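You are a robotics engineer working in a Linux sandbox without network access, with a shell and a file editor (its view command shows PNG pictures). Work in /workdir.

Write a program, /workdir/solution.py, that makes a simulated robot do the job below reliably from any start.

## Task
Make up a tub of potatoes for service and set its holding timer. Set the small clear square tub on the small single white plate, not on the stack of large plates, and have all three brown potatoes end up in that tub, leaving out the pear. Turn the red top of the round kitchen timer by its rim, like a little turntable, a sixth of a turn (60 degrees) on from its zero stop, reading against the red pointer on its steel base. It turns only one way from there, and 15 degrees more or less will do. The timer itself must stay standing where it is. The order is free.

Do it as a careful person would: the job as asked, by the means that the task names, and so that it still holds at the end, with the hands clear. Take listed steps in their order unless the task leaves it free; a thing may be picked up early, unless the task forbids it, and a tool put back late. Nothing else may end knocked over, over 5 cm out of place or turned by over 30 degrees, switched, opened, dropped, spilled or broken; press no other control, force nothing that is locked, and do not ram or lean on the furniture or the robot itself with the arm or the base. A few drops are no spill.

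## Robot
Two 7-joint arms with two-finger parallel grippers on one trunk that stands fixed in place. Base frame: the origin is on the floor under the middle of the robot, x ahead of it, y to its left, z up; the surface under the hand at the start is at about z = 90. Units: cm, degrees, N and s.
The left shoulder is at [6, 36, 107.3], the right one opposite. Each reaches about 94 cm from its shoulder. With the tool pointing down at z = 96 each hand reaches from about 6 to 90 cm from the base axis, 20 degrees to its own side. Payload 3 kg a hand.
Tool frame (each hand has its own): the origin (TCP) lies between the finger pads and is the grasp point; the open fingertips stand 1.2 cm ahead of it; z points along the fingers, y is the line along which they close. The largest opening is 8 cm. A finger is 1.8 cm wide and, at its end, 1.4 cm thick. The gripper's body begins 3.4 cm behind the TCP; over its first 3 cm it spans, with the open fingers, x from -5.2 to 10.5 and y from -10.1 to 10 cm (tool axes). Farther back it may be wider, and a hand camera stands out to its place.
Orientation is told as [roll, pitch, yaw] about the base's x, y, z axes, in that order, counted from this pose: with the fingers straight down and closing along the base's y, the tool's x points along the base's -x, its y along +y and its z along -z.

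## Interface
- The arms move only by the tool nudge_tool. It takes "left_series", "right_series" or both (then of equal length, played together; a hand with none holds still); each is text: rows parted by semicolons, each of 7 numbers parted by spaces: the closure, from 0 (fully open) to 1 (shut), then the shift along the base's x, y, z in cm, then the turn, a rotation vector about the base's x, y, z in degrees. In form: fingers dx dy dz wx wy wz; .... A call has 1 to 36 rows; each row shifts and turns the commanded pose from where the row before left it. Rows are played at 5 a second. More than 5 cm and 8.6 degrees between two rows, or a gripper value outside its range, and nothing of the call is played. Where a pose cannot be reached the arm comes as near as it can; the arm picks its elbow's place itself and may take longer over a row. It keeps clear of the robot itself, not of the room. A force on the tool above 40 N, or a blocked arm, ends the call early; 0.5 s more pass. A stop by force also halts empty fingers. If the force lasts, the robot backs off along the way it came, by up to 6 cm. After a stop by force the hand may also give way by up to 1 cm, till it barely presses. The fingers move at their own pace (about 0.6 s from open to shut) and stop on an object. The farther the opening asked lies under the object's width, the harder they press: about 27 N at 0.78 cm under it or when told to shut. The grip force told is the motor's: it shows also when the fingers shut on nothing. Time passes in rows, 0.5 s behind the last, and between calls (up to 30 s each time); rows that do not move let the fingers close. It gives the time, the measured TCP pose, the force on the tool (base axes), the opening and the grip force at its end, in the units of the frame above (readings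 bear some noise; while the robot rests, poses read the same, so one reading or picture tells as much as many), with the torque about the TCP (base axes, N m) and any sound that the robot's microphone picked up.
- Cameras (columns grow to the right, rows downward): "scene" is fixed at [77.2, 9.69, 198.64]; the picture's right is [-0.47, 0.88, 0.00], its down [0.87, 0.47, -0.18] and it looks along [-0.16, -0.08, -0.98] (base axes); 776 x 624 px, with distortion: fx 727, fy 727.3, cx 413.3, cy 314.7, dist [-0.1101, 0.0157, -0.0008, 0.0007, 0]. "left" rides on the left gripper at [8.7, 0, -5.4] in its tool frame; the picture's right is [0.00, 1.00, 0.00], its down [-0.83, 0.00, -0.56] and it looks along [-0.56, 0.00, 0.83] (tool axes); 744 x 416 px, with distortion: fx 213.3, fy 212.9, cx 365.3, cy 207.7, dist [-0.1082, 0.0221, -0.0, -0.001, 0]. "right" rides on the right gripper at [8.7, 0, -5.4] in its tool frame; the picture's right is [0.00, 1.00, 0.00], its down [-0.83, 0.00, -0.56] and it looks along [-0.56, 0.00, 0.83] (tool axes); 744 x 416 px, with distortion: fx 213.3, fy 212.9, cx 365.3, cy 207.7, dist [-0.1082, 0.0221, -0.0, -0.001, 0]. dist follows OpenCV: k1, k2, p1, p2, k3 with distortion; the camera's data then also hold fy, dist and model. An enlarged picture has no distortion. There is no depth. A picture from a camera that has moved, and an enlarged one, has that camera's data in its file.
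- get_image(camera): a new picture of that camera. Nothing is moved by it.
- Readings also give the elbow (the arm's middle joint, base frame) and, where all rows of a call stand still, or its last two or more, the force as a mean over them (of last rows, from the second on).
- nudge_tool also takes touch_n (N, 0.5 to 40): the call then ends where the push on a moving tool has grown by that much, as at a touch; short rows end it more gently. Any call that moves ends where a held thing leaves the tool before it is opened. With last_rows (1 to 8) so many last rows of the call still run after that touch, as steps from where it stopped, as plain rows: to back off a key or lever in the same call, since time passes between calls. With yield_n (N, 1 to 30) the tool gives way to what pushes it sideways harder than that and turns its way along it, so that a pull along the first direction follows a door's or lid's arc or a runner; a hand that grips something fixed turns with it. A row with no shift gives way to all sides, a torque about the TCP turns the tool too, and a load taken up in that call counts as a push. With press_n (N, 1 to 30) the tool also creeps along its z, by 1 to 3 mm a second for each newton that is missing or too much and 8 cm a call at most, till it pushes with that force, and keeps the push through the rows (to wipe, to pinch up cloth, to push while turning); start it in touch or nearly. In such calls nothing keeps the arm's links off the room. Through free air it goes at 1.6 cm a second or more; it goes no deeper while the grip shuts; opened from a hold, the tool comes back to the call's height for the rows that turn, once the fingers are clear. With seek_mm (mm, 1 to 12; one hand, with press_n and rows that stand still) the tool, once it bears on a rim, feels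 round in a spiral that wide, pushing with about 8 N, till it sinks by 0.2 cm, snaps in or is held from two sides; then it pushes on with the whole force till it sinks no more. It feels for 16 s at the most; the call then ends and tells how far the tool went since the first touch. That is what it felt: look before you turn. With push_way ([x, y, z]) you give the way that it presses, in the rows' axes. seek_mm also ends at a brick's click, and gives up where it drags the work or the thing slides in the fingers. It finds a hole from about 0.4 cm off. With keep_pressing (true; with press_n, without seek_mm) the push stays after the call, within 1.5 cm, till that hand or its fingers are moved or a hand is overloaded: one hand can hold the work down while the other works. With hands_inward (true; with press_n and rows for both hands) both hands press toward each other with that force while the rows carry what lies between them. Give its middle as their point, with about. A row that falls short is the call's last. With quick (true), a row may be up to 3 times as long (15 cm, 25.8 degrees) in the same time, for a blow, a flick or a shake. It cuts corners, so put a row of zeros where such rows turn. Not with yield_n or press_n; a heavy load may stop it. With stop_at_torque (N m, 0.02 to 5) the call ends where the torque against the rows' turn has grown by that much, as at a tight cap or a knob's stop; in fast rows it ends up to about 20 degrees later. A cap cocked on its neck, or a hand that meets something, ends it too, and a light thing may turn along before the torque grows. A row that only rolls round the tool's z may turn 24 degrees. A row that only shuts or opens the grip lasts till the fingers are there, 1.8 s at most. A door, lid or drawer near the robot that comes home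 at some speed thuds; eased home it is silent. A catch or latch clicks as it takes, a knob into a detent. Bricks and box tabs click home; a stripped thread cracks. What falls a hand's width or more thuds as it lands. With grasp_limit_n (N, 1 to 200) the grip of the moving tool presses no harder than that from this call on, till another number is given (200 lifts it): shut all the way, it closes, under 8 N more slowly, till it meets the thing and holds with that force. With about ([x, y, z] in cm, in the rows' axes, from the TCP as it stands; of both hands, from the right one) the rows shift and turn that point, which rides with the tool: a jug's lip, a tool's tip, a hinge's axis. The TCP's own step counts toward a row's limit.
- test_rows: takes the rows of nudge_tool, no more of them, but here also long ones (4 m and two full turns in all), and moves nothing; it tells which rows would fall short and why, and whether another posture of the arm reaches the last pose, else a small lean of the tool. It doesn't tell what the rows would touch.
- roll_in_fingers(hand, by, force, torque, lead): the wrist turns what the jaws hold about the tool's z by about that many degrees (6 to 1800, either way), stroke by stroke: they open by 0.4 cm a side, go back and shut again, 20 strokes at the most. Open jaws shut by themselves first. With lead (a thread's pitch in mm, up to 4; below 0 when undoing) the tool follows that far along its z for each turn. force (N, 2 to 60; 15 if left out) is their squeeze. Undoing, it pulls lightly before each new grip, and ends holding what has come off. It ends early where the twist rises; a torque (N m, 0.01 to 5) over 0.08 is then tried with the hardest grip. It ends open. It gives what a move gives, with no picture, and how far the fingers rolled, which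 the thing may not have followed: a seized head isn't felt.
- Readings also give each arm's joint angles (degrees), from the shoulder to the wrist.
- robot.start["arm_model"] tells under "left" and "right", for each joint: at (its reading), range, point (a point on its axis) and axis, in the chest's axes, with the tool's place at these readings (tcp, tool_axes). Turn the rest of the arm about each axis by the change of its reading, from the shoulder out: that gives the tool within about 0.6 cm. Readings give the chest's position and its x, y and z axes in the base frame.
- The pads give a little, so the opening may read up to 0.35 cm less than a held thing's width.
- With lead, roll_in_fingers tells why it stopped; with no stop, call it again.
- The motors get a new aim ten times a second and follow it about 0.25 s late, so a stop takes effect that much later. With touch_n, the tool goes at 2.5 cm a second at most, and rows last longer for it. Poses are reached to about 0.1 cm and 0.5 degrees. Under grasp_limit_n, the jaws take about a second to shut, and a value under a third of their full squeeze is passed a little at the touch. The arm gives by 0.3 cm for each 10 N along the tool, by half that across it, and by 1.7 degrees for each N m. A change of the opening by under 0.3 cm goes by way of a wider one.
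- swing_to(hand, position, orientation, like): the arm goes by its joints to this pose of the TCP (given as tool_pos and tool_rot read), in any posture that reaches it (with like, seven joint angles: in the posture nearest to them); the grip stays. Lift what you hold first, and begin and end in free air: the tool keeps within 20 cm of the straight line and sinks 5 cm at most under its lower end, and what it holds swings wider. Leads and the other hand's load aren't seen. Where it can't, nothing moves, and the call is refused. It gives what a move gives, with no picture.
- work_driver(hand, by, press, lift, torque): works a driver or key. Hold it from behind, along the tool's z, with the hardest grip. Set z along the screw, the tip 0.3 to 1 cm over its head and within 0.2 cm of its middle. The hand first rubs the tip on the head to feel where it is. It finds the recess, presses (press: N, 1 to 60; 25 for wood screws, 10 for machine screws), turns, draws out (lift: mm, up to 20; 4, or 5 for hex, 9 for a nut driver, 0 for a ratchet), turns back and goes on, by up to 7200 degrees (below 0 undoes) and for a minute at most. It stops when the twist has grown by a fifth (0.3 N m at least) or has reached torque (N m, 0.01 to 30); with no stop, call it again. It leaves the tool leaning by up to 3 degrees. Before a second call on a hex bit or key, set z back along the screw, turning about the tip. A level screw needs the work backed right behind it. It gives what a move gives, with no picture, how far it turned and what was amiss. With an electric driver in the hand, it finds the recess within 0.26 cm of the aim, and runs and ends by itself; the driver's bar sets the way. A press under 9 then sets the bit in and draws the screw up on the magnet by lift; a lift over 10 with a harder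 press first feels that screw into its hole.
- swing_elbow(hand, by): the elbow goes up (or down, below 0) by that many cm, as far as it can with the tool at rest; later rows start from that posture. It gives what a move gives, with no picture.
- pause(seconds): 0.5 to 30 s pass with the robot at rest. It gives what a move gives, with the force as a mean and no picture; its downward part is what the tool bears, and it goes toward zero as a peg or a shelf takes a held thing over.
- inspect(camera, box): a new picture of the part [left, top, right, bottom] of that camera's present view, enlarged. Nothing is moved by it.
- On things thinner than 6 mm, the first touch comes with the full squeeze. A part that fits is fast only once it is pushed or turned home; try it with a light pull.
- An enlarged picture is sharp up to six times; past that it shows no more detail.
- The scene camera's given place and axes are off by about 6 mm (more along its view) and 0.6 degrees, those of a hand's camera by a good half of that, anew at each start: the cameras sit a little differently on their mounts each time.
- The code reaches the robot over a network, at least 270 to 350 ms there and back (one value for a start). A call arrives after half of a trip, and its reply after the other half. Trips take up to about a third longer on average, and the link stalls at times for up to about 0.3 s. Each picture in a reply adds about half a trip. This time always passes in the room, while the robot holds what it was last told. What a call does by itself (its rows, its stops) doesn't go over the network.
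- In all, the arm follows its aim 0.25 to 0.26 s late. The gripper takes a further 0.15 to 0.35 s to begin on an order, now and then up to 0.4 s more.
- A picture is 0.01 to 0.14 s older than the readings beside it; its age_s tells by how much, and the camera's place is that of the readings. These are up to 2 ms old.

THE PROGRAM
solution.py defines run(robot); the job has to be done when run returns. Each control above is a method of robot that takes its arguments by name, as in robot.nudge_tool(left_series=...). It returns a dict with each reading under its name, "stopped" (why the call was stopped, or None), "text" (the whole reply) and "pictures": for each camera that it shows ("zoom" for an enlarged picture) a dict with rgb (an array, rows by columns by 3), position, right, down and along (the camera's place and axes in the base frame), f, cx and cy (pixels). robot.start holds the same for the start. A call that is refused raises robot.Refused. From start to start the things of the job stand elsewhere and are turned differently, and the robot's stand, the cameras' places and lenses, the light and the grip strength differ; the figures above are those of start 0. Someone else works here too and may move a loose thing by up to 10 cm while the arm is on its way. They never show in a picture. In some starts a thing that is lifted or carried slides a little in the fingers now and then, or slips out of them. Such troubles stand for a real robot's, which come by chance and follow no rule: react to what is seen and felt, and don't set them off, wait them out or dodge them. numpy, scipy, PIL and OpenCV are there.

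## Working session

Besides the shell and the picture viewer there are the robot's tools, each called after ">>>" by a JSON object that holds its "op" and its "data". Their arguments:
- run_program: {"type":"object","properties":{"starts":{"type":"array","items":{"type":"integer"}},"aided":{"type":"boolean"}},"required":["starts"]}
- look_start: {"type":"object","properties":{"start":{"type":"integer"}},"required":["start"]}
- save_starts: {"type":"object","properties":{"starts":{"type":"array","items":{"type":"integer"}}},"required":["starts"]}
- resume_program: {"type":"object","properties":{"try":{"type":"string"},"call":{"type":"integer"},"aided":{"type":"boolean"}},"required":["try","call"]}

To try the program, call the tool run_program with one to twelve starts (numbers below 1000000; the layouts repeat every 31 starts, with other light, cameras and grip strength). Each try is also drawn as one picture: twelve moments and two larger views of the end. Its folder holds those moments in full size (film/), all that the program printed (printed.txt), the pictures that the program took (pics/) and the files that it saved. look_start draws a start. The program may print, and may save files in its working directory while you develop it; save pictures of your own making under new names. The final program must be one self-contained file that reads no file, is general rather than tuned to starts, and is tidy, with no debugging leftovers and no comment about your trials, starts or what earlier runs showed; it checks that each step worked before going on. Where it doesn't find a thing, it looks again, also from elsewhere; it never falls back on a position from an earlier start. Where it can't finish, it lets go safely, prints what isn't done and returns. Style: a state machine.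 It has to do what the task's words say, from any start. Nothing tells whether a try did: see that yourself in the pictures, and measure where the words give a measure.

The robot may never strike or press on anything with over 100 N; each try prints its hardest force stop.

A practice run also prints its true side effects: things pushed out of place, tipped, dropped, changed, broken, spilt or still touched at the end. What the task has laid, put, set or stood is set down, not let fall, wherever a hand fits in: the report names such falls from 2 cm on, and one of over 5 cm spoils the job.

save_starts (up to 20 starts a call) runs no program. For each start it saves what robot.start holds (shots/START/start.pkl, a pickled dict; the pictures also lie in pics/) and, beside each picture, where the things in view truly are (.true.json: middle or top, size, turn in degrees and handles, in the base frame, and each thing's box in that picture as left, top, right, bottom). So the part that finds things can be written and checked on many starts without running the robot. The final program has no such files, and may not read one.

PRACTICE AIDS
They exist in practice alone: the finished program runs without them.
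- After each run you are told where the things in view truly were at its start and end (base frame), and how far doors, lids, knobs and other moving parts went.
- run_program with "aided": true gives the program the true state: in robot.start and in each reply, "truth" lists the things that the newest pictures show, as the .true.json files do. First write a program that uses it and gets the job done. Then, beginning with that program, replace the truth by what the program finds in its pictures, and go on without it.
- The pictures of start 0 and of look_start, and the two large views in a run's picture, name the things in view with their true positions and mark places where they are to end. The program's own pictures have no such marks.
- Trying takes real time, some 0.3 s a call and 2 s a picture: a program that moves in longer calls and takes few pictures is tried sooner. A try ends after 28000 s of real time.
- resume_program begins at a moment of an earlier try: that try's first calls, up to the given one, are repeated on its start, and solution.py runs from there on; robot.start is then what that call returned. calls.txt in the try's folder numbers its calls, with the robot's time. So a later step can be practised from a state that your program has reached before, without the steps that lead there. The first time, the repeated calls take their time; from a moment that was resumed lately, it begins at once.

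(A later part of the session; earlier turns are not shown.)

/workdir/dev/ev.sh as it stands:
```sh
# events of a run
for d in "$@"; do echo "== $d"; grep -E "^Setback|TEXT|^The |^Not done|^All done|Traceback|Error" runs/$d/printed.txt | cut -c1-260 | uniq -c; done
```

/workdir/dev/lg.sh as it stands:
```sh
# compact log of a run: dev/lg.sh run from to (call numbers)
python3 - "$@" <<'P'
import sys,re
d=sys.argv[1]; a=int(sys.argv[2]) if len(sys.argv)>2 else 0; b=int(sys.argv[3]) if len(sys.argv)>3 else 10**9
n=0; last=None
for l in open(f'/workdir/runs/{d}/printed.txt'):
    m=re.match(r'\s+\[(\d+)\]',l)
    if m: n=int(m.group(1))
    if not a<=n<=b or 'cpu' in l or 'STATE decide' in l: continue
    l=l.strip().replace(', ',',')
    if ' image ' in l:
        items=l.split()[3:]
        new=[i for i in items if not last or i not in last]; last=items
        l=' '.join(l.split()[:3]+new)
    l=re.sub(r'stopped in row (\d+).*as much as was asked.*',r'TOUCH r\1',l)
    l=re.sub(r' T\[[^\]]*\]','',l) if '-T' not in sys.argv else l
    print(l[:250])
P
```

>>> {"op": "run_program", "data": {"starts": [3101,3122,3106,3102,3103,3116]}}

```text
start 3101: the program ran to its end; ended at 411 s after 155 calls; force stops 0; side effects: none; picture: runs/010_start3101/film.png
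truly, at the start (base frame, cm): clear tub middle [61.1, 0.5, 95.0], turned -92.0 degrees; side plate middle [64.0, -21.0, 91.0], turned 180.0 degrees; potato middle [73.2, 15.5, 92.6], turned 89.0 degrees; potato middle [55.7, 29.8, 92.6], turned -119.0 degrees; potato middle [72.0, 32.0, 92.6], turned 180.0 degrees; dial middle [64.9, 17.2, 94.8], turned to 0.0 degrees (shut 0.0, open 355.0); pear middle [60.0, 42.0, 94.9], turned 180.0 degrees
truly, at the end (base frame, cm): clear tub middle [64.1, -21.2, 96.2], turned -89.0 degrees; side plate middle [64.0, -21.0, 91.0], turned -180.0 degrees; potato middle [64.6, -22.1, 98.7], turned 140.0 degrees; potato middle [62.1, -23.9, 94.2], turned 145.0 degrees; potato middle [65.9, -18.6, 94.2], turned 133.0 degrees; dial middle [65.0, 17.0, 94.8], turned to 58.6 degrees (shut 0.0, open 355.0); kitchen timer middle [65.0, 17.0, 91.7], turned -94.0 degrees; pear middle [60.0, 42.0, 94.9], turned 180.0 degrees; drying cloth middle [68.9, -48.1, 90.3]; washing up bowl middle [94.0, -14.0, 97.5], turned -90.0 degrees
truly, parts that move: dial turns from 0 (shut) to 355 (open) degrees: 0 at the start, 0 to 60.4 on the way, 58.6 at the end; left clean ware counter sliding door slides from 0 (shut) to 590 (open) mm: 0 at the start, 0 to 0 on the way, 0 at the end
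[-0.1, 0.3, 81.9] F[0.0, 0.1, 0.2] T[0.03, 0.0, 0.01] w7.93 q12,15,10   
   [133] image left 
   [135] t370.6 l [64.23, 14.07, 108.05] [-0.1, 0.3, 81.9] F[-0.5, 0.9, -0.1] T[-0.03, 0.01, 0.01] w7.93 q12,13,10   
   [136] t374.1 l [62.16, 15.73, 103.62] [-0.3, 0.3, 24.4] F[-0.4, -0.2, 1.0] T[0.02, 0.0, 0.0] w7.93 q7,10,13   
   [137] image left 
The timer reads 0.2 degrees.
   cpu 1.4
STATE turn_timer | loaded 3 heap 121 | plate(63.9,-21.4,0,q0.88) tub(64.1,-21.1,-89,q0.75) timer(64.7,17.0,-179,q0.97) pear(59.6,41.5,55,q0.62)
   [139] t377.4 l [62.22, 15.75, 108.07] [-0.3, 0.3, 24.4] F[0.1, -0.1, -1.2] T[-0.02, 0.0, 0.04] w7.93 q7,8,13   
   [140] t379.9 l [64.8, 17.07, 103.36] [-0.2, 0.3, 50.0] F[0.1, 0.1, -0.5] T[0.01, -0.02, -0.01] w7.93 q8,14,10   
   [141] image left 
   [142] t385.8 l [64.9, 17.07, 95.29] [-0.2, 0.3, 50.0] F[-0.2, -0.2, -0.3] T[-0.04, -0.03, -0.02] w7.93 q9,20,10 {'touch_n': 4.0}  
   [143] t387.9 l [64.9, 17.08, 95.34] [-0.2, 0.2, 50.0] F[0.2, -0.5, 0.2] T[-0.02, -0.02, 0.02] w6.13 q9,20,10 {'grasp_limit_n': 20}  
   [144] t393.6 l [64.92, 17.01, 95.31] [-0.2, -0.3, -14.5] F[0.1, 1.8, 8.1] T[0.03, 0.07, 0.01] w6.13 q1,20,18 {'press_n': 6}  
   [145] t395.7 l [64.92, 17.01, 95.32] [-0.2, -0.2, -14.5] F[-0.3, 0.3, -0.6] T[0.0, -0.03, -0.05] w8.0 q1,20,18   
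   [146] t397.8 l [64.86, 17.01, 102.92] [0.0, 0.4, -14.5] F[0.4, -0.6, 0.3] T[-0.01, -0.02, 0.02] w8.0 q1,15,19   
   cpu 0.6
STATE read_scale | loaded 3 heap 121 | plate(63.9,-21.4,0,q0.88) tub(64.1,-21.1,-89,q0.75) timer(64.9,17.1,-145,q0.98) pear(59.6,41.5,55,q0.62)
   [147] t399.4 l [64.8, 17.12, 107.6] [-0.1, 0.3, -14.5] F[0.5, -0.5, -0.5] T[-0.02, 0.01, -0.04] w8.0 q1,13,19   
   [148] t401.4 l [61.82, 17.1, 103.17] [0.0, 0.3, -0.3] F[-0.5, -0.7, 0.1] T[-0.02, 0.01, 0.0] w8.0 q2,10,18   
   [149] image left 
The timer reads 59.5 degrees.
   cpu 0.8
STATE survey | loaded 3 heap 121 | plate(63.9,-21.4,0,q0.88) tub(64.1,-21.1,-89,q0.75)
   [151] t404.7 l [61.87, 17.03, 107.72] [-0.1, 0.2, -0.3] F[0.5, 0.2, 0.3] T[0.04, -0.01, 0.01] w8.0 q2,7,18   
   [152] t407.0 l [57.0, 21.94, 119.69] [-0.2, 0.0, 0.1] F[-0.2, -1.4, 0.7] T[0.01, 0.0, 0.02] w8.0 q-1,-6,15   
   [153] t409.6 r [56.92, -19.68, 120.07] [-0.3, 0.0, -0.3] F[0.9, 0.5, 0.2] T[0.03, 0.0, 0.0] w7.99 q9,-5,9   
   [154] image left 
   [155] image right 
   cpu 1.8
STATE decide | loaded 3 heap 121 | plate(63.9,-21.4,0,q0.88) tub(64.1,-21.1,-89,q0.75) timer(64.7,16.9,130,q0.96) pear(59.5,41.5,55,q0.61)
   cpu 0.0
All done.

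start 3122: the program ran to its end; ended at 176 s after 81 calls; force stops 0; side effects: none; picture: runs/010_start3122/film.png
truly, at the start (base frame, cm): clear tub middle [76.0, -12.0, 95.0], turned 180.0 degrees; side plate middle [74.0, -31.0, 91.0], turned 180.0 degrees; potato middle [80.6, 5.3, 92.6], turned -176.0 degrees; potato middle [68.0, 20.0, 92.6], turned 180.0 degrees; potato middle [82.0, 22.0, 92.6], turned 180.0 degrees; dial middle [70.4, 10.2, 94.8], turned to 0.0 degrees (shut 0.0, open 355.0); kitchen timer middle [70.4, 10.2, 91.7], turned 103.0 degrees; pear middle [70.0, 32.0, 94.9], turned 180.0 degrees
truly, at the end (base frame, cm): clear tub middle [74.1, -37.4, 97.0], turned -179.0 degrees; side plate middle [74.1, -31.1, 91.0], turned -179.0 degrees; potato middle [80.6, 5.3, 92.6], turned -176.0 degrees; potato middle [68.0, 20.0, 92.6], turned 180.0 degrees; potato middle [82.0, 22.0, 92.6], turned 180.0 degrees; dial middle [70.3, 10.1, 94.8], turned to 58.0 degrees (shut 0.0, open 355.0); pear middle [70.0, 32.0, 94.9], turned 180.0 degrees; kitchen timer middle [70.3, 10.1, 91.7], turned 101.0 degrees
truly, parts that move: dial turns from 0 (shut) to 355 (open) degrees: 0 at the start, 0 to 62.6 on the way, 58 at the end; left clean ware counter sliding door slides from 0 (shut) to 590 (open) mm: 0 at the start, 0 to 0 on the way, 0 at the end
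 [70.22, 10.13, 95.3] [0.0, -0.1, -79.9] F[0.5, -0.7, -0.2] T[-0.03, -0.03, 0.01] w7.98 q3,34,23 {'touch_n': 4.0}  
   [59] t125.6 l [70.21, 10.13, 95.28] [0.0, -0.1, -79.9] F[0.7, -0.6, -0.3] T[-0.03, -0.04, -0.01] w6.16 q3,34,23 {'grasp_limit_n': 20}  
   [60] t131.3 l [70.28, 10.05, 95.28] [0.1, -0.1, -144.8] F[0.7, -1.3, 5.2] T[0.05, 0.11, 0.01] w6.16 q-5,37,33 {'press_n': 6}  
   [61] t133.3 l [70.27, 10.04, 95.28] [0.0, -0.1, -144.8] F[-0.1, -0.3, -0.2] T[0.02, -0.02, 0.01] w8.0 q-5,37,34   
   [62] t135.4 l [70.22, 10.02, 102.75] [0.1, -0.1, -144.8] F[0.0, -0.1, 0.7] T[0.01, -0.01, -0.02] w8.0 q-6,32,35   
   cpu 0.4
STATE read_scale | loaded 0 heap 0 | plate(74.0,-31.2,0,q0.96) timer(70.3,10.2,100,q0.95) potato(80.5,5.4,-175,q0.99) potato(68.0,20.1,174,q0.87) pear(69.3,31.7,-154,q0.69)
   [63] t136.9 l [70.22, 10.07, 107.56] [0.1, -0.1, -144.8] F[-1.0, 0.2, -0.5] T[-0.02, 0.04, 0.0] w8.0 q-5,31,36   
   [64] t139.4 l [72.99, 10.78, 103.19] [0.0, -0.2, -166.9] F[0.2, 0.1, -0.1] T[0.0, 0.01, 0.02] w8.0 q-6,38,37   
   [65] image left 
The timer reads 61.8 degrees.
   cpu 0.5
STATE survey | loaded 0 heap 0 | plate(74.0,-31.2,0,q0.96)
   [67] t142.3 l [73.05, 10.75, 107.73] [0.1, -0.2, -166.9] F[0.9, -0.6, 0.0] T[0.01, 0.03, -0.03] w8.0 q-5,37,37   
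   [68] t148.2 l [56.83, 21.84, 119.68] [-0.2, 0.0, 0.3] F[0.7, -0.7, 0.5] T[0.02, 0.0, -0.02] w8.0 q-9,-7,23   
   [69] t150.8 r [56.82, -19.93, 119.95] [0.3, 0.0, 0.3] F[0.5, -0.1, 0.1] T[-0.02, 0.0, -0.02] w8.0 q7,-6,10   
   [70] image left 
   [71] image right 
   [72] t157.0 r [63.89, -34.16, 117.0] [0.4, 0.0, 0.3] F[0.1, 0.2, 0.4] T[-0.02, 0.04, 0.02] w8.0 q-0,3,2   
   [73] t159.4 l [65.78, 7.89, 116.51] [-0.1, 0.1, 0.1] F[0.0, -0.6, 0.2] T[0.0, -0.02, 0.0] w8.0 q0,21,31   
   [74] t161.4 l [65.97, 8.01, 117.02] [0.2, 0.2, 0.1] F[0.8, 0.1, -0.1] T[0.03, 0.0, 0.04] w8.0 q25,20,0 SWING  
   [75] image left 
   [76] image right 
   [77] t169.0 l [54.02, 37.9, 116.85] [0.1, 0.1, 0.0] F[1.1, 1.0, 0.6] T[0.0, -0.05, 0.0] w8.0 q11,-15,-12   
   [78] t172.4 r [63.87, -2.1, 116.89] [0.3, 0.0, 0.2] F[-0.3, 0.3, -0.5] T[-0.01, -0.01, 0.02] w8.0 q19,22,14   
   [79] image left 
   [80] image right 
   [81] image scene 
   cpu 11.5
STATE decide | loaded 0 heap 0 | plate(74.0,-31.2,0,q0.96) timer(70.1,10.0,-173,q0.99) potato(67.7,19.9,166,q0.96) potato(80.0,5.2,176,q0.97) potato(81.3,21.8,-170,q0.92) pear(69.5,32.1,174,q0.66)
   cpu 0.0
Not done: the tub is not on the small plate; not all potatoes are in the tub

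start 3106: the program ran to its end; ended at 391 s after 165 calls; force stops 0; side effects: none; picture: runs/010_start3106/film.png
truly, at the start (base frame, cm): clear tub middle [76.0, -7.0, 95.0], turned 180.0 degrees; side plate middle [74.0, -26.0, 91.0], turned 180.0 degrees; potato middle [81.2, 14.0, 92.6], turned -1.0 degrees; potato middle [67.4, 24.5, 92.6], turned 87.0 degrees; potato middle [82.0, 27.0, 92.6], turned 180.0 degrees; dial middle [68.7, 9.9, 94.8], turned to 0.0 degrees (shut 0.0, open 355.0); pear middle [70.0, 37.0, 94.9], turned 180.0 degrees
truly, at the end (base frame, cm): clear tub middle [73.9, -26.2, 96.2], turned 179.0 degrees; side plate middle [74.0, -26.0, 91.0], turned -180.0 degrees; potato middle [72.1, -27.7, 94.2], turned -49.0 degrees; potato middle [77.2, -24.3, 94.6], turned -55.0 degrees; potato middle [73.9, -26.6, 99.0], turned 129.0 degrees; dial middle [68.3, 9.6, 94.8], turned to 61.1 degrees (shut 0.0, open 355.0); kitchen timer middle [68.3, 9.6, 91.7], turned 153.0 degrees; pear middle [70.0, 37.0, 94.9], turned 180.0 degrees
truly, parts that move: dial turns from 0 (shut) to 355 (open) degrees: 0 at the start, 0 to 63.2 on the way, 61.1 at the end; left clean ware counter sliding door slides from 0 (shut) to 590 (open) mm: 0 at the start, 0 to 0 on the way, 0 at the end
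6.1,0,q0.92) tub(74.1,-26.3,0,q0.67) timer(68.6,9.9,117,q0.95) pear(69.6,36.6,-145,q0.65)
   [145] t352.2 l [68.44, 9.67, 107.73] [0.0, 0.1, -124.8] F[-0.3, -0.2, -0.1] T[-0.01, -0.02, 0.02] w8.0 q-4,27,34   
   [146] t354.4 l [69.4, 12.46, 103.28] [-0.2, 0.1, -110.2] F[0.5, -0.3, 0.1] T[0.02, 0.03, -0.03] w8.0 q-5,28,31   
   [147] image left 
The timer reads 55.6 degrees.
   cpu 0.7
STATE turn_timer | loaded 3 heap 122 | plate(74.2,-26.1,0,q0.92) tub(74.1,-26.3,0,q0.67) timer(68.4,9.7,86,q0.96) pear(69.6,36.6,-145,q0.65)
   [149] t357.5 l [69.49, 12.42, 107.69] [-0.2, 0.1, -110.2] F[0.4, -0.1, -0.3] T[-0.01, -0.03, -0.03] w8.0 q-4,26,31   
   [150] t360.2 l [68.29, 9.5, 102.95] [-0.2, 0.0, -80.2] F[-0.5, 0.1, 0.8] T[-0.02, 0.0, 0.03] w8.0 q1,27,26   
   [151] image left 
   [152] t366.1 l [68.31, 9.53, 94.91] [-0.2, 0.0, -80.2] F[-0.4, -0.3, -0.2] T[0.0, -0.01, 0.01] w8.0 q2,32,25 {'touch_n': 4.0}  
   [153] t368.7 l [68.3, 9.54, 94.92] [-0.2, 0.0, -80.2] F[-1.3, 0.5, -0.5] T[-0.01, 0.0, 0.02] w6.18 q2,32,25 {'grasp_limit_n': 20}  
   [154] t371.5 l [68.32, 9.53, 94.92] [-0.2, 0.0, -89.6] F[-1.5, 0.5, 5.7] T[0.02, 0.08, -0.02] w6.18 q1,32,26 {'press_n': 6}  
   [155] t373.6 l [68.32, 9.54, 94.92] [-0.2, 0.0, -89.6] F[-0.1, 0.0, 1.2] T[0.0, 0.0, 0.0] w7.98 q1,32,26   
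   [156] t375.7 l [68.36, 9.53, 102.61] [-0.2, 0.0, -89.6] F[-0.2, 0.4, 0.0] T[0.01, 0.01, 0.02] w7.98 q0,28,28   
   cpu 0.6
STATE read_scale | loaded 3 heap 122 | plate(74.2,-26.1,0,q0.92) tub(74.1,-26.3,0,q0.67) timer(68.4,9.7,97,q0.95) pear(69.6,36.6,-145,q0.65)
   [157] t377.1 l [68.21, 9.53, 107.22] [-0.2, 0.0, -89.6] F[-0.2, -0.6, 0.4] T[-0.01, 0.0, 0.02] w7.98 q0,25,28   
   [158] t379.6 l [69.62, 12.3, 102.86] [-0.1, 0.0, -117.2] F[0.0, 0.1, -0.1] T[-0.02, 0.0, 0.01] w7.98 q-4,28,30   
   [159] image left 
The timer reads 62.4 degrees.
   cpu 0.7
STATE survey | loaded 3 heap 122 | plate(74.2,-26.1,0,q0.92) tub(74.1,-26.3,0,q0.67)
   [161] t382.6 l [69.65, 12.22, 107.32] [-0.1, 0.0, -117.2] F[1.4, 0.4, -0.1] T[-0.01, 0.01, 0.02] w7.98 q-4,27,31   
   [162] t387.2 l [57.01, 21.89, 119.46] [-0.2, 0.0, -0.3] F[0.2, -0.1, 0.0] T[0.0, 0.03, 0.0] w7.98 q-7,-7,21   
   [163] t389.8 r [57.19, -19.88, 120.13] [0.0, 0.1, 0.0] F[-0.3, 0.1, -0.5] T[-0.04, -0.02, 0.05] w7.95 q2,-5,15   
   [164] image left 
   [165] image right 
   cpu 1.8
STATE decide | loaded 3 heap 122 | plate(74.2,-26.1,0,q0.92) tub(74.1,-26.3,0,q0.67) timer(68.3,9.5,139,q0.97) pear(69.6,36.6,-145,q0.60)
   cpu 0.0
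All done.

start 3102: the program ran to its end; ended at 395 s after 169 calls; force stops 0; side effects: none; picture: runs/010_start3102/film.png
truly, at the start (base frame, cm): clear tub middle [71.0, -7.0, 95.0], turned -180.0 degrees; side plate middle [69.0, -26.0, 91.0], turned -180.0 degrees; potato middle [68.4, 10.9, 92.6], turned 104.0 degrees; potato middle [65.6, 24.6, 92.6], turned -149.0 degrees; potato middle [77.0, 27.0, 92.6], turned -180.0 degrees; dial middle [56.6, 14.1, 94.8], turned to 0.0 degrees (shut 0.0, open 355.0); pear middle [65.0, 37.0, 94.9], turned 180.0 degrees; kitchen timer middle [56.6, 14.1, 91.7], turned 75.0 degrees
truly, at the end (base frame, cm): clear tub middle [69.1, -26.3, 96.2], turned -178.0 degrees; side plate middle [69.0, -26.0, 91.0], turned -180.0 degrees; potato middle [71.7, -27.7, 94.2], turned -116.0 degrees; potato middle [71.1, -26.3, 98.9], turned -115.0 degrees; potato middle [66.5, -24.5, 94.8], turned -146.0 degrees; dial middle [56.0, 14.0, 94.8], turned to 61.0 degrees (shut 0.0, open 355.0); kitchen timer middle [56.0, 14.0, 91.7], turned 69.0 degrees; pear middle [65.0, 37.0, 94.9], turned 180.0 degrees
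truly, parts that move: dial turns from 0 (shut) to 355 (open) degrees: 0 at the start, 0 to 63.5 on the way, 61 at the end; left clean ware counter sliding door slides from 0 (shut) to 590 (open) mm: 0 at the start, 0 to 0 on the way, 0 at the end
0,q0.83) tub(69.1,-26.3,1,q0.68) timer(56.4,14.2,103,q0.97) pear(64.6,36.8,-140,q0.70)
   [149] t348.9 l [56.32, 14.24, 107.54] [0.2, -0.2, -144.6] F[0.0, 0.1, -0.5] T[0.03, -0.01, -0.01] w7.98 q9,-0,14   
   [150] t352.1 l [59.16, 13.28, 103.09] [-0.2, 0.0, 160.0] F[0.3, -0.2, -0.5] T[0.0, 0.03, -0.01] w7.98 q8,8,15   
   [151] image left 
The timer reads 57.8 degrees.
   cpu 0.6
STATE turn_timer | loaded 3 heap 122 | plate(69.0,-26.2,0,q0.83) tub(69.1,-26.3,1,q0.68) timer(56.3,14.2,163,q0.97) pear(64.6,36.8,-140,q0.70)
   [153] t355.3 l [59.14, 13.31, 107.57] [-0.2, 0.0, 160.0] F[-0.3, -0.6, -0.4] T[-0.01, 0.03, -0.01] w7.98 q8,5,15   
   [154] t360.3 l [56.13, 14.29, 102.94] [0.0, 0.0, -79.9] F[0.4, -0.7, 0.5] T[0.01, 0.0, 0.01] w7.98 q10,2,13   
   [155] image left 
   [156] t366.2 l [55.94, 14.27, 94.84] [0.0, 0.0, -80.0] F[-0.6, 0.8, -0.1] T[-0.01, 0.04, 0.01] w7.98 q11,9,13 {'touch_n': 4.0}  
   [157] t368.4 l [55.95, 14.28, 94.84] [0.0, 0.0, -79.9] F[-0.3, 0.2, -0.7] T[-0.01, 0.0, 0.02] w6.16 q11,9,13 {'grasp_limit_n': 20}  
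   [158] t371.0 l [55.99, 14.28, 94.84] [0.0, 0.0, -87.0] F[-2.9, 0.5, 6.1] T[0.02, 0.07, 0.0] w6.16 q10,9,14 {'press_n': 6}  
   [159] t372.9 l [55.99, 14.29, 94.84] [0.0, 0.0, -87.0] F[-0.2, -0.3, 0.0] T[-0.01, -0.03, -0.01] w7.94 q10,9,14   
   [160] t375.0 l [55.94, 14.26, 102.53] [0.0, -0.1, -87.0] F[-0.5, 0.1, -0.5] T[0.0, 0.01, 0.01] w7.94 q10,2,14   
   cpu 0.6
STATE read_scale | loaded 3 heap 122 | plate(69.0,-26.2,0,q0.83) tub(69.1,-26.3,1,q0.68) timer(56.1,14.2,102,q0.97) pear(64.6,36.8,-140,q0.70)
   [161] t376.4 l [55.94, 14.28, 107.29] [0.0, 0.0, -87.0] F[-0.6, 0.2, 0.8] T[0.0, -0.01, 0.0] w7.94 q10,-1,14   
   [162] t381.2 l [58.65, 13.19, 102.82] [-0.2, -0.1, 158.7] F[0.1, -0.1, 0.4] T[-0.01, 0.01, 0.01] w7.94 q8,7,16   
   [163] image left 
The timer reads 62.1 degrees.
   cpu 0.7
STATE survey | loaded 3 heap 122 | plate(69.0,-26.2,0,q0.83) tub(69.1,-26.3,1,q0.68)
   [165] t384.3 l [58.59, 13.22, 107.36] [-0.2, 0.0, 158.7] F[0.1, 0.3, 0.4] T[0.0, 0.02, -0.01] w7.94 q8,4,16   
   [166] t391.0 l [56.68, 22.14, 119.29] [0.0, -0.3, 0.3] F[-0.9, 0.0, -0.8] T[0.0, 0.0, 0.03] w7.94 q2,-7,13   
   [167] t393.4 r [57.0, -19.82, 119.91] [-0.2, 0.0, -0.2] F[-0.2, 0.1, 0.8] T[0.03, -0.07, 0.02] w7.96 q3,-5,14   
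   [168] image left 
   [169] image right 
   cpu 2.0
STATE decide | loaded 3 heap 122 | plate(69.0,-26.2,0,q0.83) tub(69.1,-26.3,1,q0.68) timer(55.8,14.2,131,q0.95) pear(64.6,36.8,-141,q0.66)
   cpu 0.0
All done.

start 3103: the program ran to its end; ended at 413 s after 174 calls; force stops 0; side effects: none; picture: runs/010_start3103/film.png
truly, at the start (base frame, cm): clear tub middle [71.0, -7.0, 95.0], turned 180.0 degrees; side plate middle [69.0, -26.0, 91.0], turned 180.0 degrees; potato middle [75.4, 14.2, 92.6], turned 12.0 degrees; potato middle [65.1, 25.2, 92.6], turned 179.0 degrees; potato middle [77.0, 27.0, 92.6], turned 180.0 degrees; dial middle [59.5, 7.9, 94.8], turned to 0.0 degrees (shut 0.0, open 355.0); pear middle [65.0, 37.0, 94.9], turned 180.0 degrees; kitchen timer middle [59.5, 7.9, 91.7], turned 166.0 degrees
truly, at the end (base frame, cm): clear tub middle [68.9, -26.1, 96.2], turned 178.0 degrees; side plate middle [69.0, -25.9, 91.0], turned 179.0 degrees; potato middle [66.8, -27.6, 94.2], turned -43.0 degrees; potato middle [68.2, -26.4, 98.7], turned 139.0 degrees; potato middle [71.9, -24.0, 94.6], turned 136.0 degrees; dial middle [59.3, 7.8, 94.8], turned to 61.2 degrees (shut 0.0, open 355.0); pear middle [65.0, 37.0, 94.9], turned 180.0 degrees; kitchen timer middle [59.3, 7.8, 91.7], turned 164.0 degrees
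truly, parts that move: dial turns from 0 (shut) to 355 (open) degrees: 0 at the start, 0 to 63.2 on the way, 61.2 at the end; left clean ware counter sliding door slides from 0 (shut) to 590 (open) mm: 0 at the start, 0 to 0 on the way, 0 at the end
5, -0.3] T[-0.05, 0.0, -0.01] w8.01 q14,6,13   
   [152] image left 
   [154] t368.4 l [57.01, 10.0, 107.88] [-0.2, -0.5, -43.8] F[0.0, -1.5, -0.3] T[0.0, 0.01, 0.01] w8.01 q14,4,13   
   [155] t371.9 l [59.81, 10.89, 103.39] [-0.3, -0.3, -101.7] F[-0.5, -0.4, -0.4] T[-0.01, -0.02, -0.02] w8.01 q11,10,15   
   [156] image left 
The timer reads 0.1 degrees.
   cpu 2.5
STATE turn_timer | loaded 3 heap 116 | plate(69.1,-26.1,0,q0.81) tub(69.1,-26.1,-2,q0.68) timer(59.4,8.0,93,q0.96) pear(64.3,36.7,-140,q0.71)
   [158] t375.4 l [59.82, 10.93, 107.99] [-0.3, -0.3, -101.7] F[-0.4, 0.0, 1.0] T[-0.01, -0.04, -0.04] w8.01 q11,8,15   
   [159] t378.2 l [59.35, 8.01, 103.14] [-0.3, -0.2, -70.1] F[-0.5, 0.5, -0.8] T[0.02, -0.01, 0.0] w8.01 q14,12,14   
   [160] image left 
   [161] t384.2 l [59.32, 8.0, 95.21] [-0.3, -0.2, -70.1] F[-0.4, -0.1, 0.3] T[0.01, 0.0, 0.01] w8.01 q15,18,14 {'touch_n': 4.0}  
   [162] t387.1 l [59.32, 8.01, 95.24] [-0.3, -0.2, -70.1] F[0.7, -0.5, -0.1] T[0.0, 0.0, 0.01] w6.13 q15,18,14 {'grasp_limit_n': 20}  
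   [163] t392.8 l [59.42, 7.93, 95.25] [-0.2, -0.3, -135.0] F[0.6, -1.9, 5.6] T[0.06, 0.07, 0.03] w6.13 q6,19,22 {'press_n': 6}  
   [164] t395.0 l [59.43, 7.95, 95.25] [-0.3, -0.3, -134.9] F[0.2, 0.6, 0.2] T[0.01, -0.04, 0.0] w7.99 q6,19,22   
   [165] t397.1 l [59.31, 8.06, 102.96] [-0.3, -0.3, -134.9] F[0.7, 0.0, 0.3] T[0.0, 0.0, -0.02] w7.99 q5,13,24   
   cpu 0.6
STATE read_scale | loaded 3 heap 116 | plate(69.1,-26.1,0,q0.81) tub(69.1,-26.1,-2,q0.68) timer(59.3,8.0,110,q0.95) pear(64.3,36.7,-140,q0.71)
   [166] t398.7 l [59.3, 8.1, 107.7] [-0.3, -0.3, -134.9] F[-0.1, -1.1, 0.6] T[0.02, -0.01, -0.01] w7.99 q5,10,24   
   [167] t401.4 l [60.08, 11.03, 103.05] [-0.3, -0.4, -105.7] F[0.4, -0.1, -0.6] T[0.01, -0.04, 0.01] w7.99 q5,11,20   
   [168] image left 
The timer reads 62.0 degrees.
   cpu 0.7
STATE survey | loaded 3 heap 116 | plate(69.1,-26.1,0,q0.81) tub(69.1,-26.1,-2,q0.68)
   [170] t405.0 l [60.14, 10.97, 107.66] [-0.3, -0.4, -105.7] F[0.3, -0.4, -0.2] T[0.0, -0.01, 0.0] w7.99 q5,9,21   
   [171] t409.1 l [56.98, 21.98, 119.61] [0.1, -0.4, -0.2] F[0.2, 0.0, -0.3] T[0.02, 0.01, 0.01] w7.99 q0,-7,14   
   [172] t411.6 r [56.99, -19.86, 119.94] [0.0, 0.0, 0.0] F[0.0, -0.8, -0.3] T[0.03, -0.04, -0.03] w8.0 q5,-5,12   
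   [173] image left 
   [174] image right 
   cpu 1.8
STATE decide | loaded 3 heap 116 | plate(69.1,-26.1,0,q0.81) tub(69.1,-26.1,-2,q0.68) timer(59.0,8.0,117,q0.94) pear(64.2,36.7,-141,q0.70)
   cpu 0.0
All done.

start 3116: the program ran to its end; ended at 469 s after 195 calls; force stops 0; side effects: none; picture: runs/010_start3116/film.png
truly, at the start (base frame, cm): clear tub middle [76.0, -7.0, 95.0], turned 180.0 degrees; side plate middle [74.0, -26.0, 91.0], turned 180.0 degrees; potato middle [76.5, 16.2, 92.6], turned -10.0 degrees; potato middle [68.0, 25.0, 92.6], turned 180.0 degrees; potato middle [82.0, 27.0, 92.6], turned 180.0 degrees; dial middle [71.7, 6.5, 94.8], turned to 0.0 degrees (shut 0.0, open 355.0); pear middle [70.0, 37.0, 94.9], turned 180.0 degrees; kitchen timer middle [71.7, 6.5, 91.7], turned 110.0 degrees
truly, at the end (base frame, cm): clear tub middle [74.0, -27.9, 96.2], turned -179.0 degrees; side plate middle [74.0, -26.4, 91.0], turned -178.0 degrees; potato middle [77.1, -29.9, 95.6], turned 64.0 degrees; potato middle [73.3, -27.3, 99.5], turned -116.0 degrees; potato middle [72.7, -26.2, 94.1], turned -147.0 degrees; dial middle [71.5, 6.3, 94.8], turned to 120.4 degrees (shut 0.0, open 355.0); pear middle [70.0, 37.0, 94.9], turned 180.0 degrees; kitchen timer middle [71.5, 6.3, 91.7], turned 105.0 degrees
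truly, parts that move: dial turns from 0 (shut) to 355 (open) degrees: 0 at the start, 0 to 122.6 on the way, 120.4 at the end; left clean ware counter sliding door slides from 0 (shut) to 590 (open) mm: 0 at the start, 0 to 0 on the way, 0 at the end
.2,-27.9,4,q0.68) timer(71.7,6.4,92,q0.95) pear(69.6,36.4,-146,q0.62)
   [175] t424.0 l [71.56, 6.28, 107.67] [0.0, -0.1, -144.8] F[-0.2, -0.6, 0.5] T[-0.02, 0.05, 0.0] w7.99 q4,36,31   
   [176] t426.4 l [74.43, 7.18, 103.16] [0.0, -0.2, -164.1] F[-1.1, -0.4, -0.3] T[0.01, -0.03, 0.0] w7.99 q3,43,32   
   [177] image left 
The timer reads -49.8 degrees.
   cpu 0.8
STATE turn_timer | loaded 3 heap 123 | plate(73.8,-26.3,0,q0.90) tub(74.2,-27.9,4,q0.68) timer(71.7,6.5,-173,q0.94) pear(69.6,36.4,-146,q0.62)
   [179] t429.7 l [74.44, 7.15, 107.72] [0.1, -0.2, -164.1] F[-0.1, 0.5, 0.4] T[0.04, 0.01, -0.02] w7.99 q4,42,32   
   [180] t433.8 l [71.43, 6.46, 102.92] [0.0, -0.2, -79.8] F[-0.1, -0.2, 0.0] T[0.0, -0.01, -0.01] w7.99 q10,34,20   
   [181] image left 
   [182] t439.7 l [71.51, 6.25, 94.93] [0.0, -0.2, -79.8] F[0.2, -0.2, -0.7] T[0.01, -0.04, 0.0] w7.99 q10,39,19 {'touch_n': 4.0}  
   [183] t442.2 l [71.51, 6.25, 94.95] [0.1, -0.2, -79.8] F[-0.3, -0.1, 2.1] T[-0.01, -0.06, 0.02] w6.16 q10,39,18 {'grasp_limit_n': 20}  
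   [184] t447.9 l [71.49, 6.23, 94.95] [0.2, -0.2, -144.9] F[-1.9, 1.4, 7.1] T[0.03, 0.09, 0.03] w6.16 q2,41,29 {'press_n': 6}  
   [185] t449.9 l [71.48, 6.23, 94.94] [0.2, -0.2, -144.9] F[-0.4, -0.9, -0.3] T[0.01, -0.02, -0.02] w7.95 q2,41,29   
   [186] t452.0 l [71.51, 6.27, 102.61] [0.2, -0.2, -144.9] F[0.3, -0.5, -0.5] T[0.03, 0.01, 0.01] w7.95 q2,37,31   
   cpu 0.6
STATE read_scale | loaded 3 heap 123 | plate(73.8,-26.3,0,q0.90) tub(74.2,-27.9,4,q0.68) timer(71.7,6.3,97,q0.95) pear(69.6,36.4,-146,q0.62)
   [187] t453.5 l [71.52, 6.31, 107.33] [0.2, -0.2, -144.9] F[1.3, -0.3, -0.7] T[-0.02, -0.01, 0.03] w7.95 q3,36,31   
   [188] t456.0 l [74.51, 6.8, 102.81] [0.0, -0.1, -169.2] F[0.5, -0.3, 0.4] T[0.0, 0.01, 0.01] w7.95 q3,44,33   
   [189] image left 
The timer reads 62.0 degrees.
   cpu 0.8
STATE survey | loaded 3 heap 123 | plate(73.8,-26.3,0,q0.90) tub(74.2,-27.9,4,q0.68)
   [191] t459.3 l [74.44, 6.76, 107.33] [0.1, 0.0, -169.2] F[-0.3, -0.2, -0.6] T[0.03, 0.01, -0.01] w7.95 q4,43,33   
   [192] t465.2 l [56.99, 21.95, 119.34] [0.1, -0.2, 0.3] F[0.8, 0.0, -0.3] T[0.02, 0.02, 0.02] w7.95 q-4,-7,18   
   [193] t467.7 r [56.95, -19.96, 120.04] [0.2, 0.2, -0.1] F[-0.9, -0.6, 0.0] T[-0.03, -0.07, -0.02] w7.98 q6,-5,11   
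   [194] image left 
   [195] image right 
   cpu 1.8
STATE decide | loaded 3 heap 123 | plate(73.8,-26.3,0,q0.90) tub(74.2,-27.9,4,q0.68) timer(71.7,5.9,119,q0.95) pear(69.6,36.5,-145,q0.60)
   cpu 0.0
All done.
```

```bash
cd /workdir && bash dev/ev.sh 010_start3101 010_start3122 010_start3106 010_start3102 010_start3103 010_start3116; bash dev/lg.sh 010_start3122 0 45
```

```text
== 010_start3101
      1 The timer reads 0.2 degrees.
      1 The timer reads 59.5 degrees.
      1 All done.
== 010_start3122
      1 Setback: the tub is no longer where it was
      1 The timer reads 0.1 degrees.
      1 The timer reads 61.8 degrees.
      1 Not done: the tub is not on the small plate; not all potatoes are in the tub
== 010_start3106
      1 The timer reads 0.4 degrees.
      1 The timer reads 55.6 degrees.
      1 The timer reads 62.4 degrees.
      1 All done.
== 010_start3102
      1 The timer reads -0.4 degrees.
      1 The timer reads 57.8 degrees.
      1 The timer reads 62.1 degrees.
      1 All done.
== 010_start3103
      1 Setback: the fingers missed the tub's wall
      1 The timer reads 0.1 degrees.
      1 The timer reads 62.0 degrees.
      1 All done.
== 010_start3116
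      1 Setback: the hand met something on its way down
      1 The timer reads -51.2 degrees.
      1 The timer reads -49.8 degrees.
      1 The timer reads 62.0 degrees.
      1 All done.
STATE begin | loaded 0 heap 0 |
STATE survey | loaded 0 heap 0 |
[1] t2.5 l [57.03,22.04,119.95] [0.0,0.0,0.0] F[0.2,-0.6,-1.2] w7.98 q12,-6,3
[2] t4.8 r [57.08,-19.96,120.03] [-0.1,0.0,-0.1] F[0.2,-0.4,0.0] w7.98 q8,-5,9
[3] image left
[4] image right
STATE check_tub | loaded 0 heap 0 | plate(74.0,-31.2,0,q0.96) tub(76.2,-12.1,0,q0.94) timer(70.3,10.2,136,q0.95) potato(67.8,20.0,172,q0.96) potato(79.9,4.8,173,q0.96) potato(81.2,22.0,-173,q0.93) pear(69.4,31.8,-154,q0.68)
STATE grasp_tub | loaded 0 heap 0 | plate(74.0,-31.2,0,q0.96) tub(76.2,-12.1,0,q0.94) timer(70.3,10.2,136,q0.95) potato(67.8,20.0,172,q0.96) potato(79.9,4.8,173,q0.96) potato(81.2,22.0,-173,q0.93) pear(69.4,31.8,-154,q0.68)
[5] t11.8 l [53.97,39.97,118.0] [-0.1,0.0,0.0] F[-0.7,0.4,0.3] w7.98 q4,-15,-8
[6] t14.7 r [77.85,-12.88,108.9] [-0.1,0.0,-0.1] F[0.6,-0.3,-0.3] w7.98 q14,44,8
[7] image right
[8] t17.2 r [77.84,-12.88,108.9] [-0.1,0.0,-0.1] F[0.2,0.4,-0.6] w5.47 q14,44,8
[9] t19.1 r [76.08,-19.36,106.8] [4.8,0.0,0.0] F[0.7,0.2,0.7] w5.47 q5,32,9
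[10] t24.4 r [75.97,-18.54,97.93] [4.7,0.0,0.1] F[-0.5,-0.3,0.2] w5.47 q6,36,9 {'touch_n': 4.0}
[11] t26.5 r [75.99,-18.64,97.92] [4.6,0.0,0.1] F[-0.3,-1.6,0.3] w0.31 q6,36,9 {'grasp_limit_n': 200}
STATE place_tub | loaded 0 heap 0 | plate(74.0,-31.2,0,q0.96) tub(76.1,-12.0,-0,q0.82) timer(70.3,10.2,136,q0.95) potato(67.8,20.0,172,q0.96) potato(79.9,4.8,173,q0.96) potato(81.2,22.0,-173,q0.93) pear(69.4,31.8,-154,q0.68)
[12] t31.0 r [74.15,-37.7,101.42] [5.1,0.1,-0.1] F[0.5,0.7,0.6] w0.63 q-7,26,6
[13] image right
[14] t33.1 r [74.13,-37.69,101.31] [4.8,0.1,-0.1] F[-0.3,-0.3,-1.4] w0.6 q-7,26,6 {'touch_n': 3.0} TOUCH r3
[15] t35.4 r [74.13,-37.72,101.39] [5.0,0.1,0.0] F[-0.8,0.3,-0.4] w5.0 q-7,26,6
[16] t37.2 r [73.99,-38.13,106.17] [5.0,0.1,-0.1] F[-0.5,-0.7,-0.5] w5.0 q-8,24,6
[17] t38.3 r [74.1,-38.07,107.98] [5.0,0.1,0.0] F[0.8,-1.0,0.4] w4.96 q-8,24,6
[18] t40.0 r [74.1,-38.08,108.02] [5.0,0.1,0.0] F[0.1,0.2,0.2] w8.0 q-8,24,6
STATE check_tub | loaded 0 heap 0 | plate(74.0,-31.2,0,q0.96) tub(74.0,-31.2,0,q1.00) timer(70.3,10.2,136,q0.95) potato(67.8,20.0,172,q0.96) potato(79.9,4.8,173,q0.96) potato(81.2,22.0,-173,q0.93) pear(69.4,31.8,-154,q0.68)
[19] t41.6 r [77.43,-31.12,110.17] [0.4,-0.3,0.3] F[0.4,0.1,-0.2] w8.0 q-0,31,6
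[20] image right
Setback: the tub is no longer where it was
STATE recover | loaded 0 heap 0 | plate(74.0,-31.2,0,q0.96) timer(70.3,10.2,136,q0.95) potato(67.8,20.0,172,q0.96) potato(79.9,4.8,173,q0.96) potato(81.2,22.0,-173,q0.93) pear(69.4,31.8,-154,q0.68)
[21] t44.2 l [53.93,39.96,118.0] [0.0,0.0,0.0] F[0.0,-0.3,0.7] w7.98 q4,-15,-8
STATE survey | loaded 0 heap 0 | plate(74.0,-31.2,0,q0.96)
[22] t47.0 r [57.11,-20.09,119.98] [0.3,-0.1,0.2] F[0.2,0.1,0.3] w8.0 q6,-5,11
[23] t49.5 l [56.92,22.04,120.18] [0.1,0.0,0.0] F[1.1,-1.0,0.1] w7.98 q11,-6,4
[24] image left
[25] image right
[26] t56.1 r [64.12,-34.2,117.08] [0.4,0.0,0.3] F[0.1,0.2,0.5] w8.0 q-2,3,3
[27] t58.5 l [65.97,7.78,116.97] [0.0,0.0,-0.1] F[-0.9,0.0,-0.6] w7.98 q18,20,9
[28] image left
[29] image right
[30] t67.0 l [54.07,38.03,117.0] [-0.1,0.0,-0.1] F[-0.5,0.0,0.0] w7.98 q3,-14,-5
[31] t70.3 r [63.88,-1.94,116.76] [0.3,0.0,0.2] F[0.1,-0.4,0.5] w8.0 q19,22,15
[32] image left
[33] image right
[34] image scene
STATE read_scale | loaded 0 heap 0 | plate(74.0,-31.2,0,q0.96) timer(70.3,10.0,60,q0.99) potato(80.0,5.2,175,q0.98) potato(67.7,19.9,168,q0.96) potato(81.3,21.8,-171,q0.91) pear(69.3,31.7,-154,q0.69)
[35] t80.6 r [53.9,-40.1,117.93] [0.4,-0.1,0.2] F[-0.2,-0.2,-0.4] w8.0 q-2,-15,-3
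[36] t84.7 l [69.5,7.03,103.64] [-0.1,-0.2,77.9] F[0.7,-0.5,0.1] w7.98 q19,29,6
[37] image left
[39] t87.7 l [69.47,6.92,108.14] [-0.1,-0.2,77.9] F[1.0,-0.2,0.2] w7.98 q20,27,6
[40] t91.2 l [67.53,9.05,103.6] [0.0,0.1,20.1] F[-0.7,0.9,-0.2] w7.98 q12,24,13
[41] image left
[43] t94.2 l [67.36,9.04,107.91] [0.0,0.1,20.1] F[0.1,0.0,-0.3] w7.98 q13,22,14
[44] t97.7 l [67.81,11.86,103.41] [0.0,0.1,-37.8] F[-0.1,-0.1,1.8] w7.98 q5,23,19
[45] image left
```

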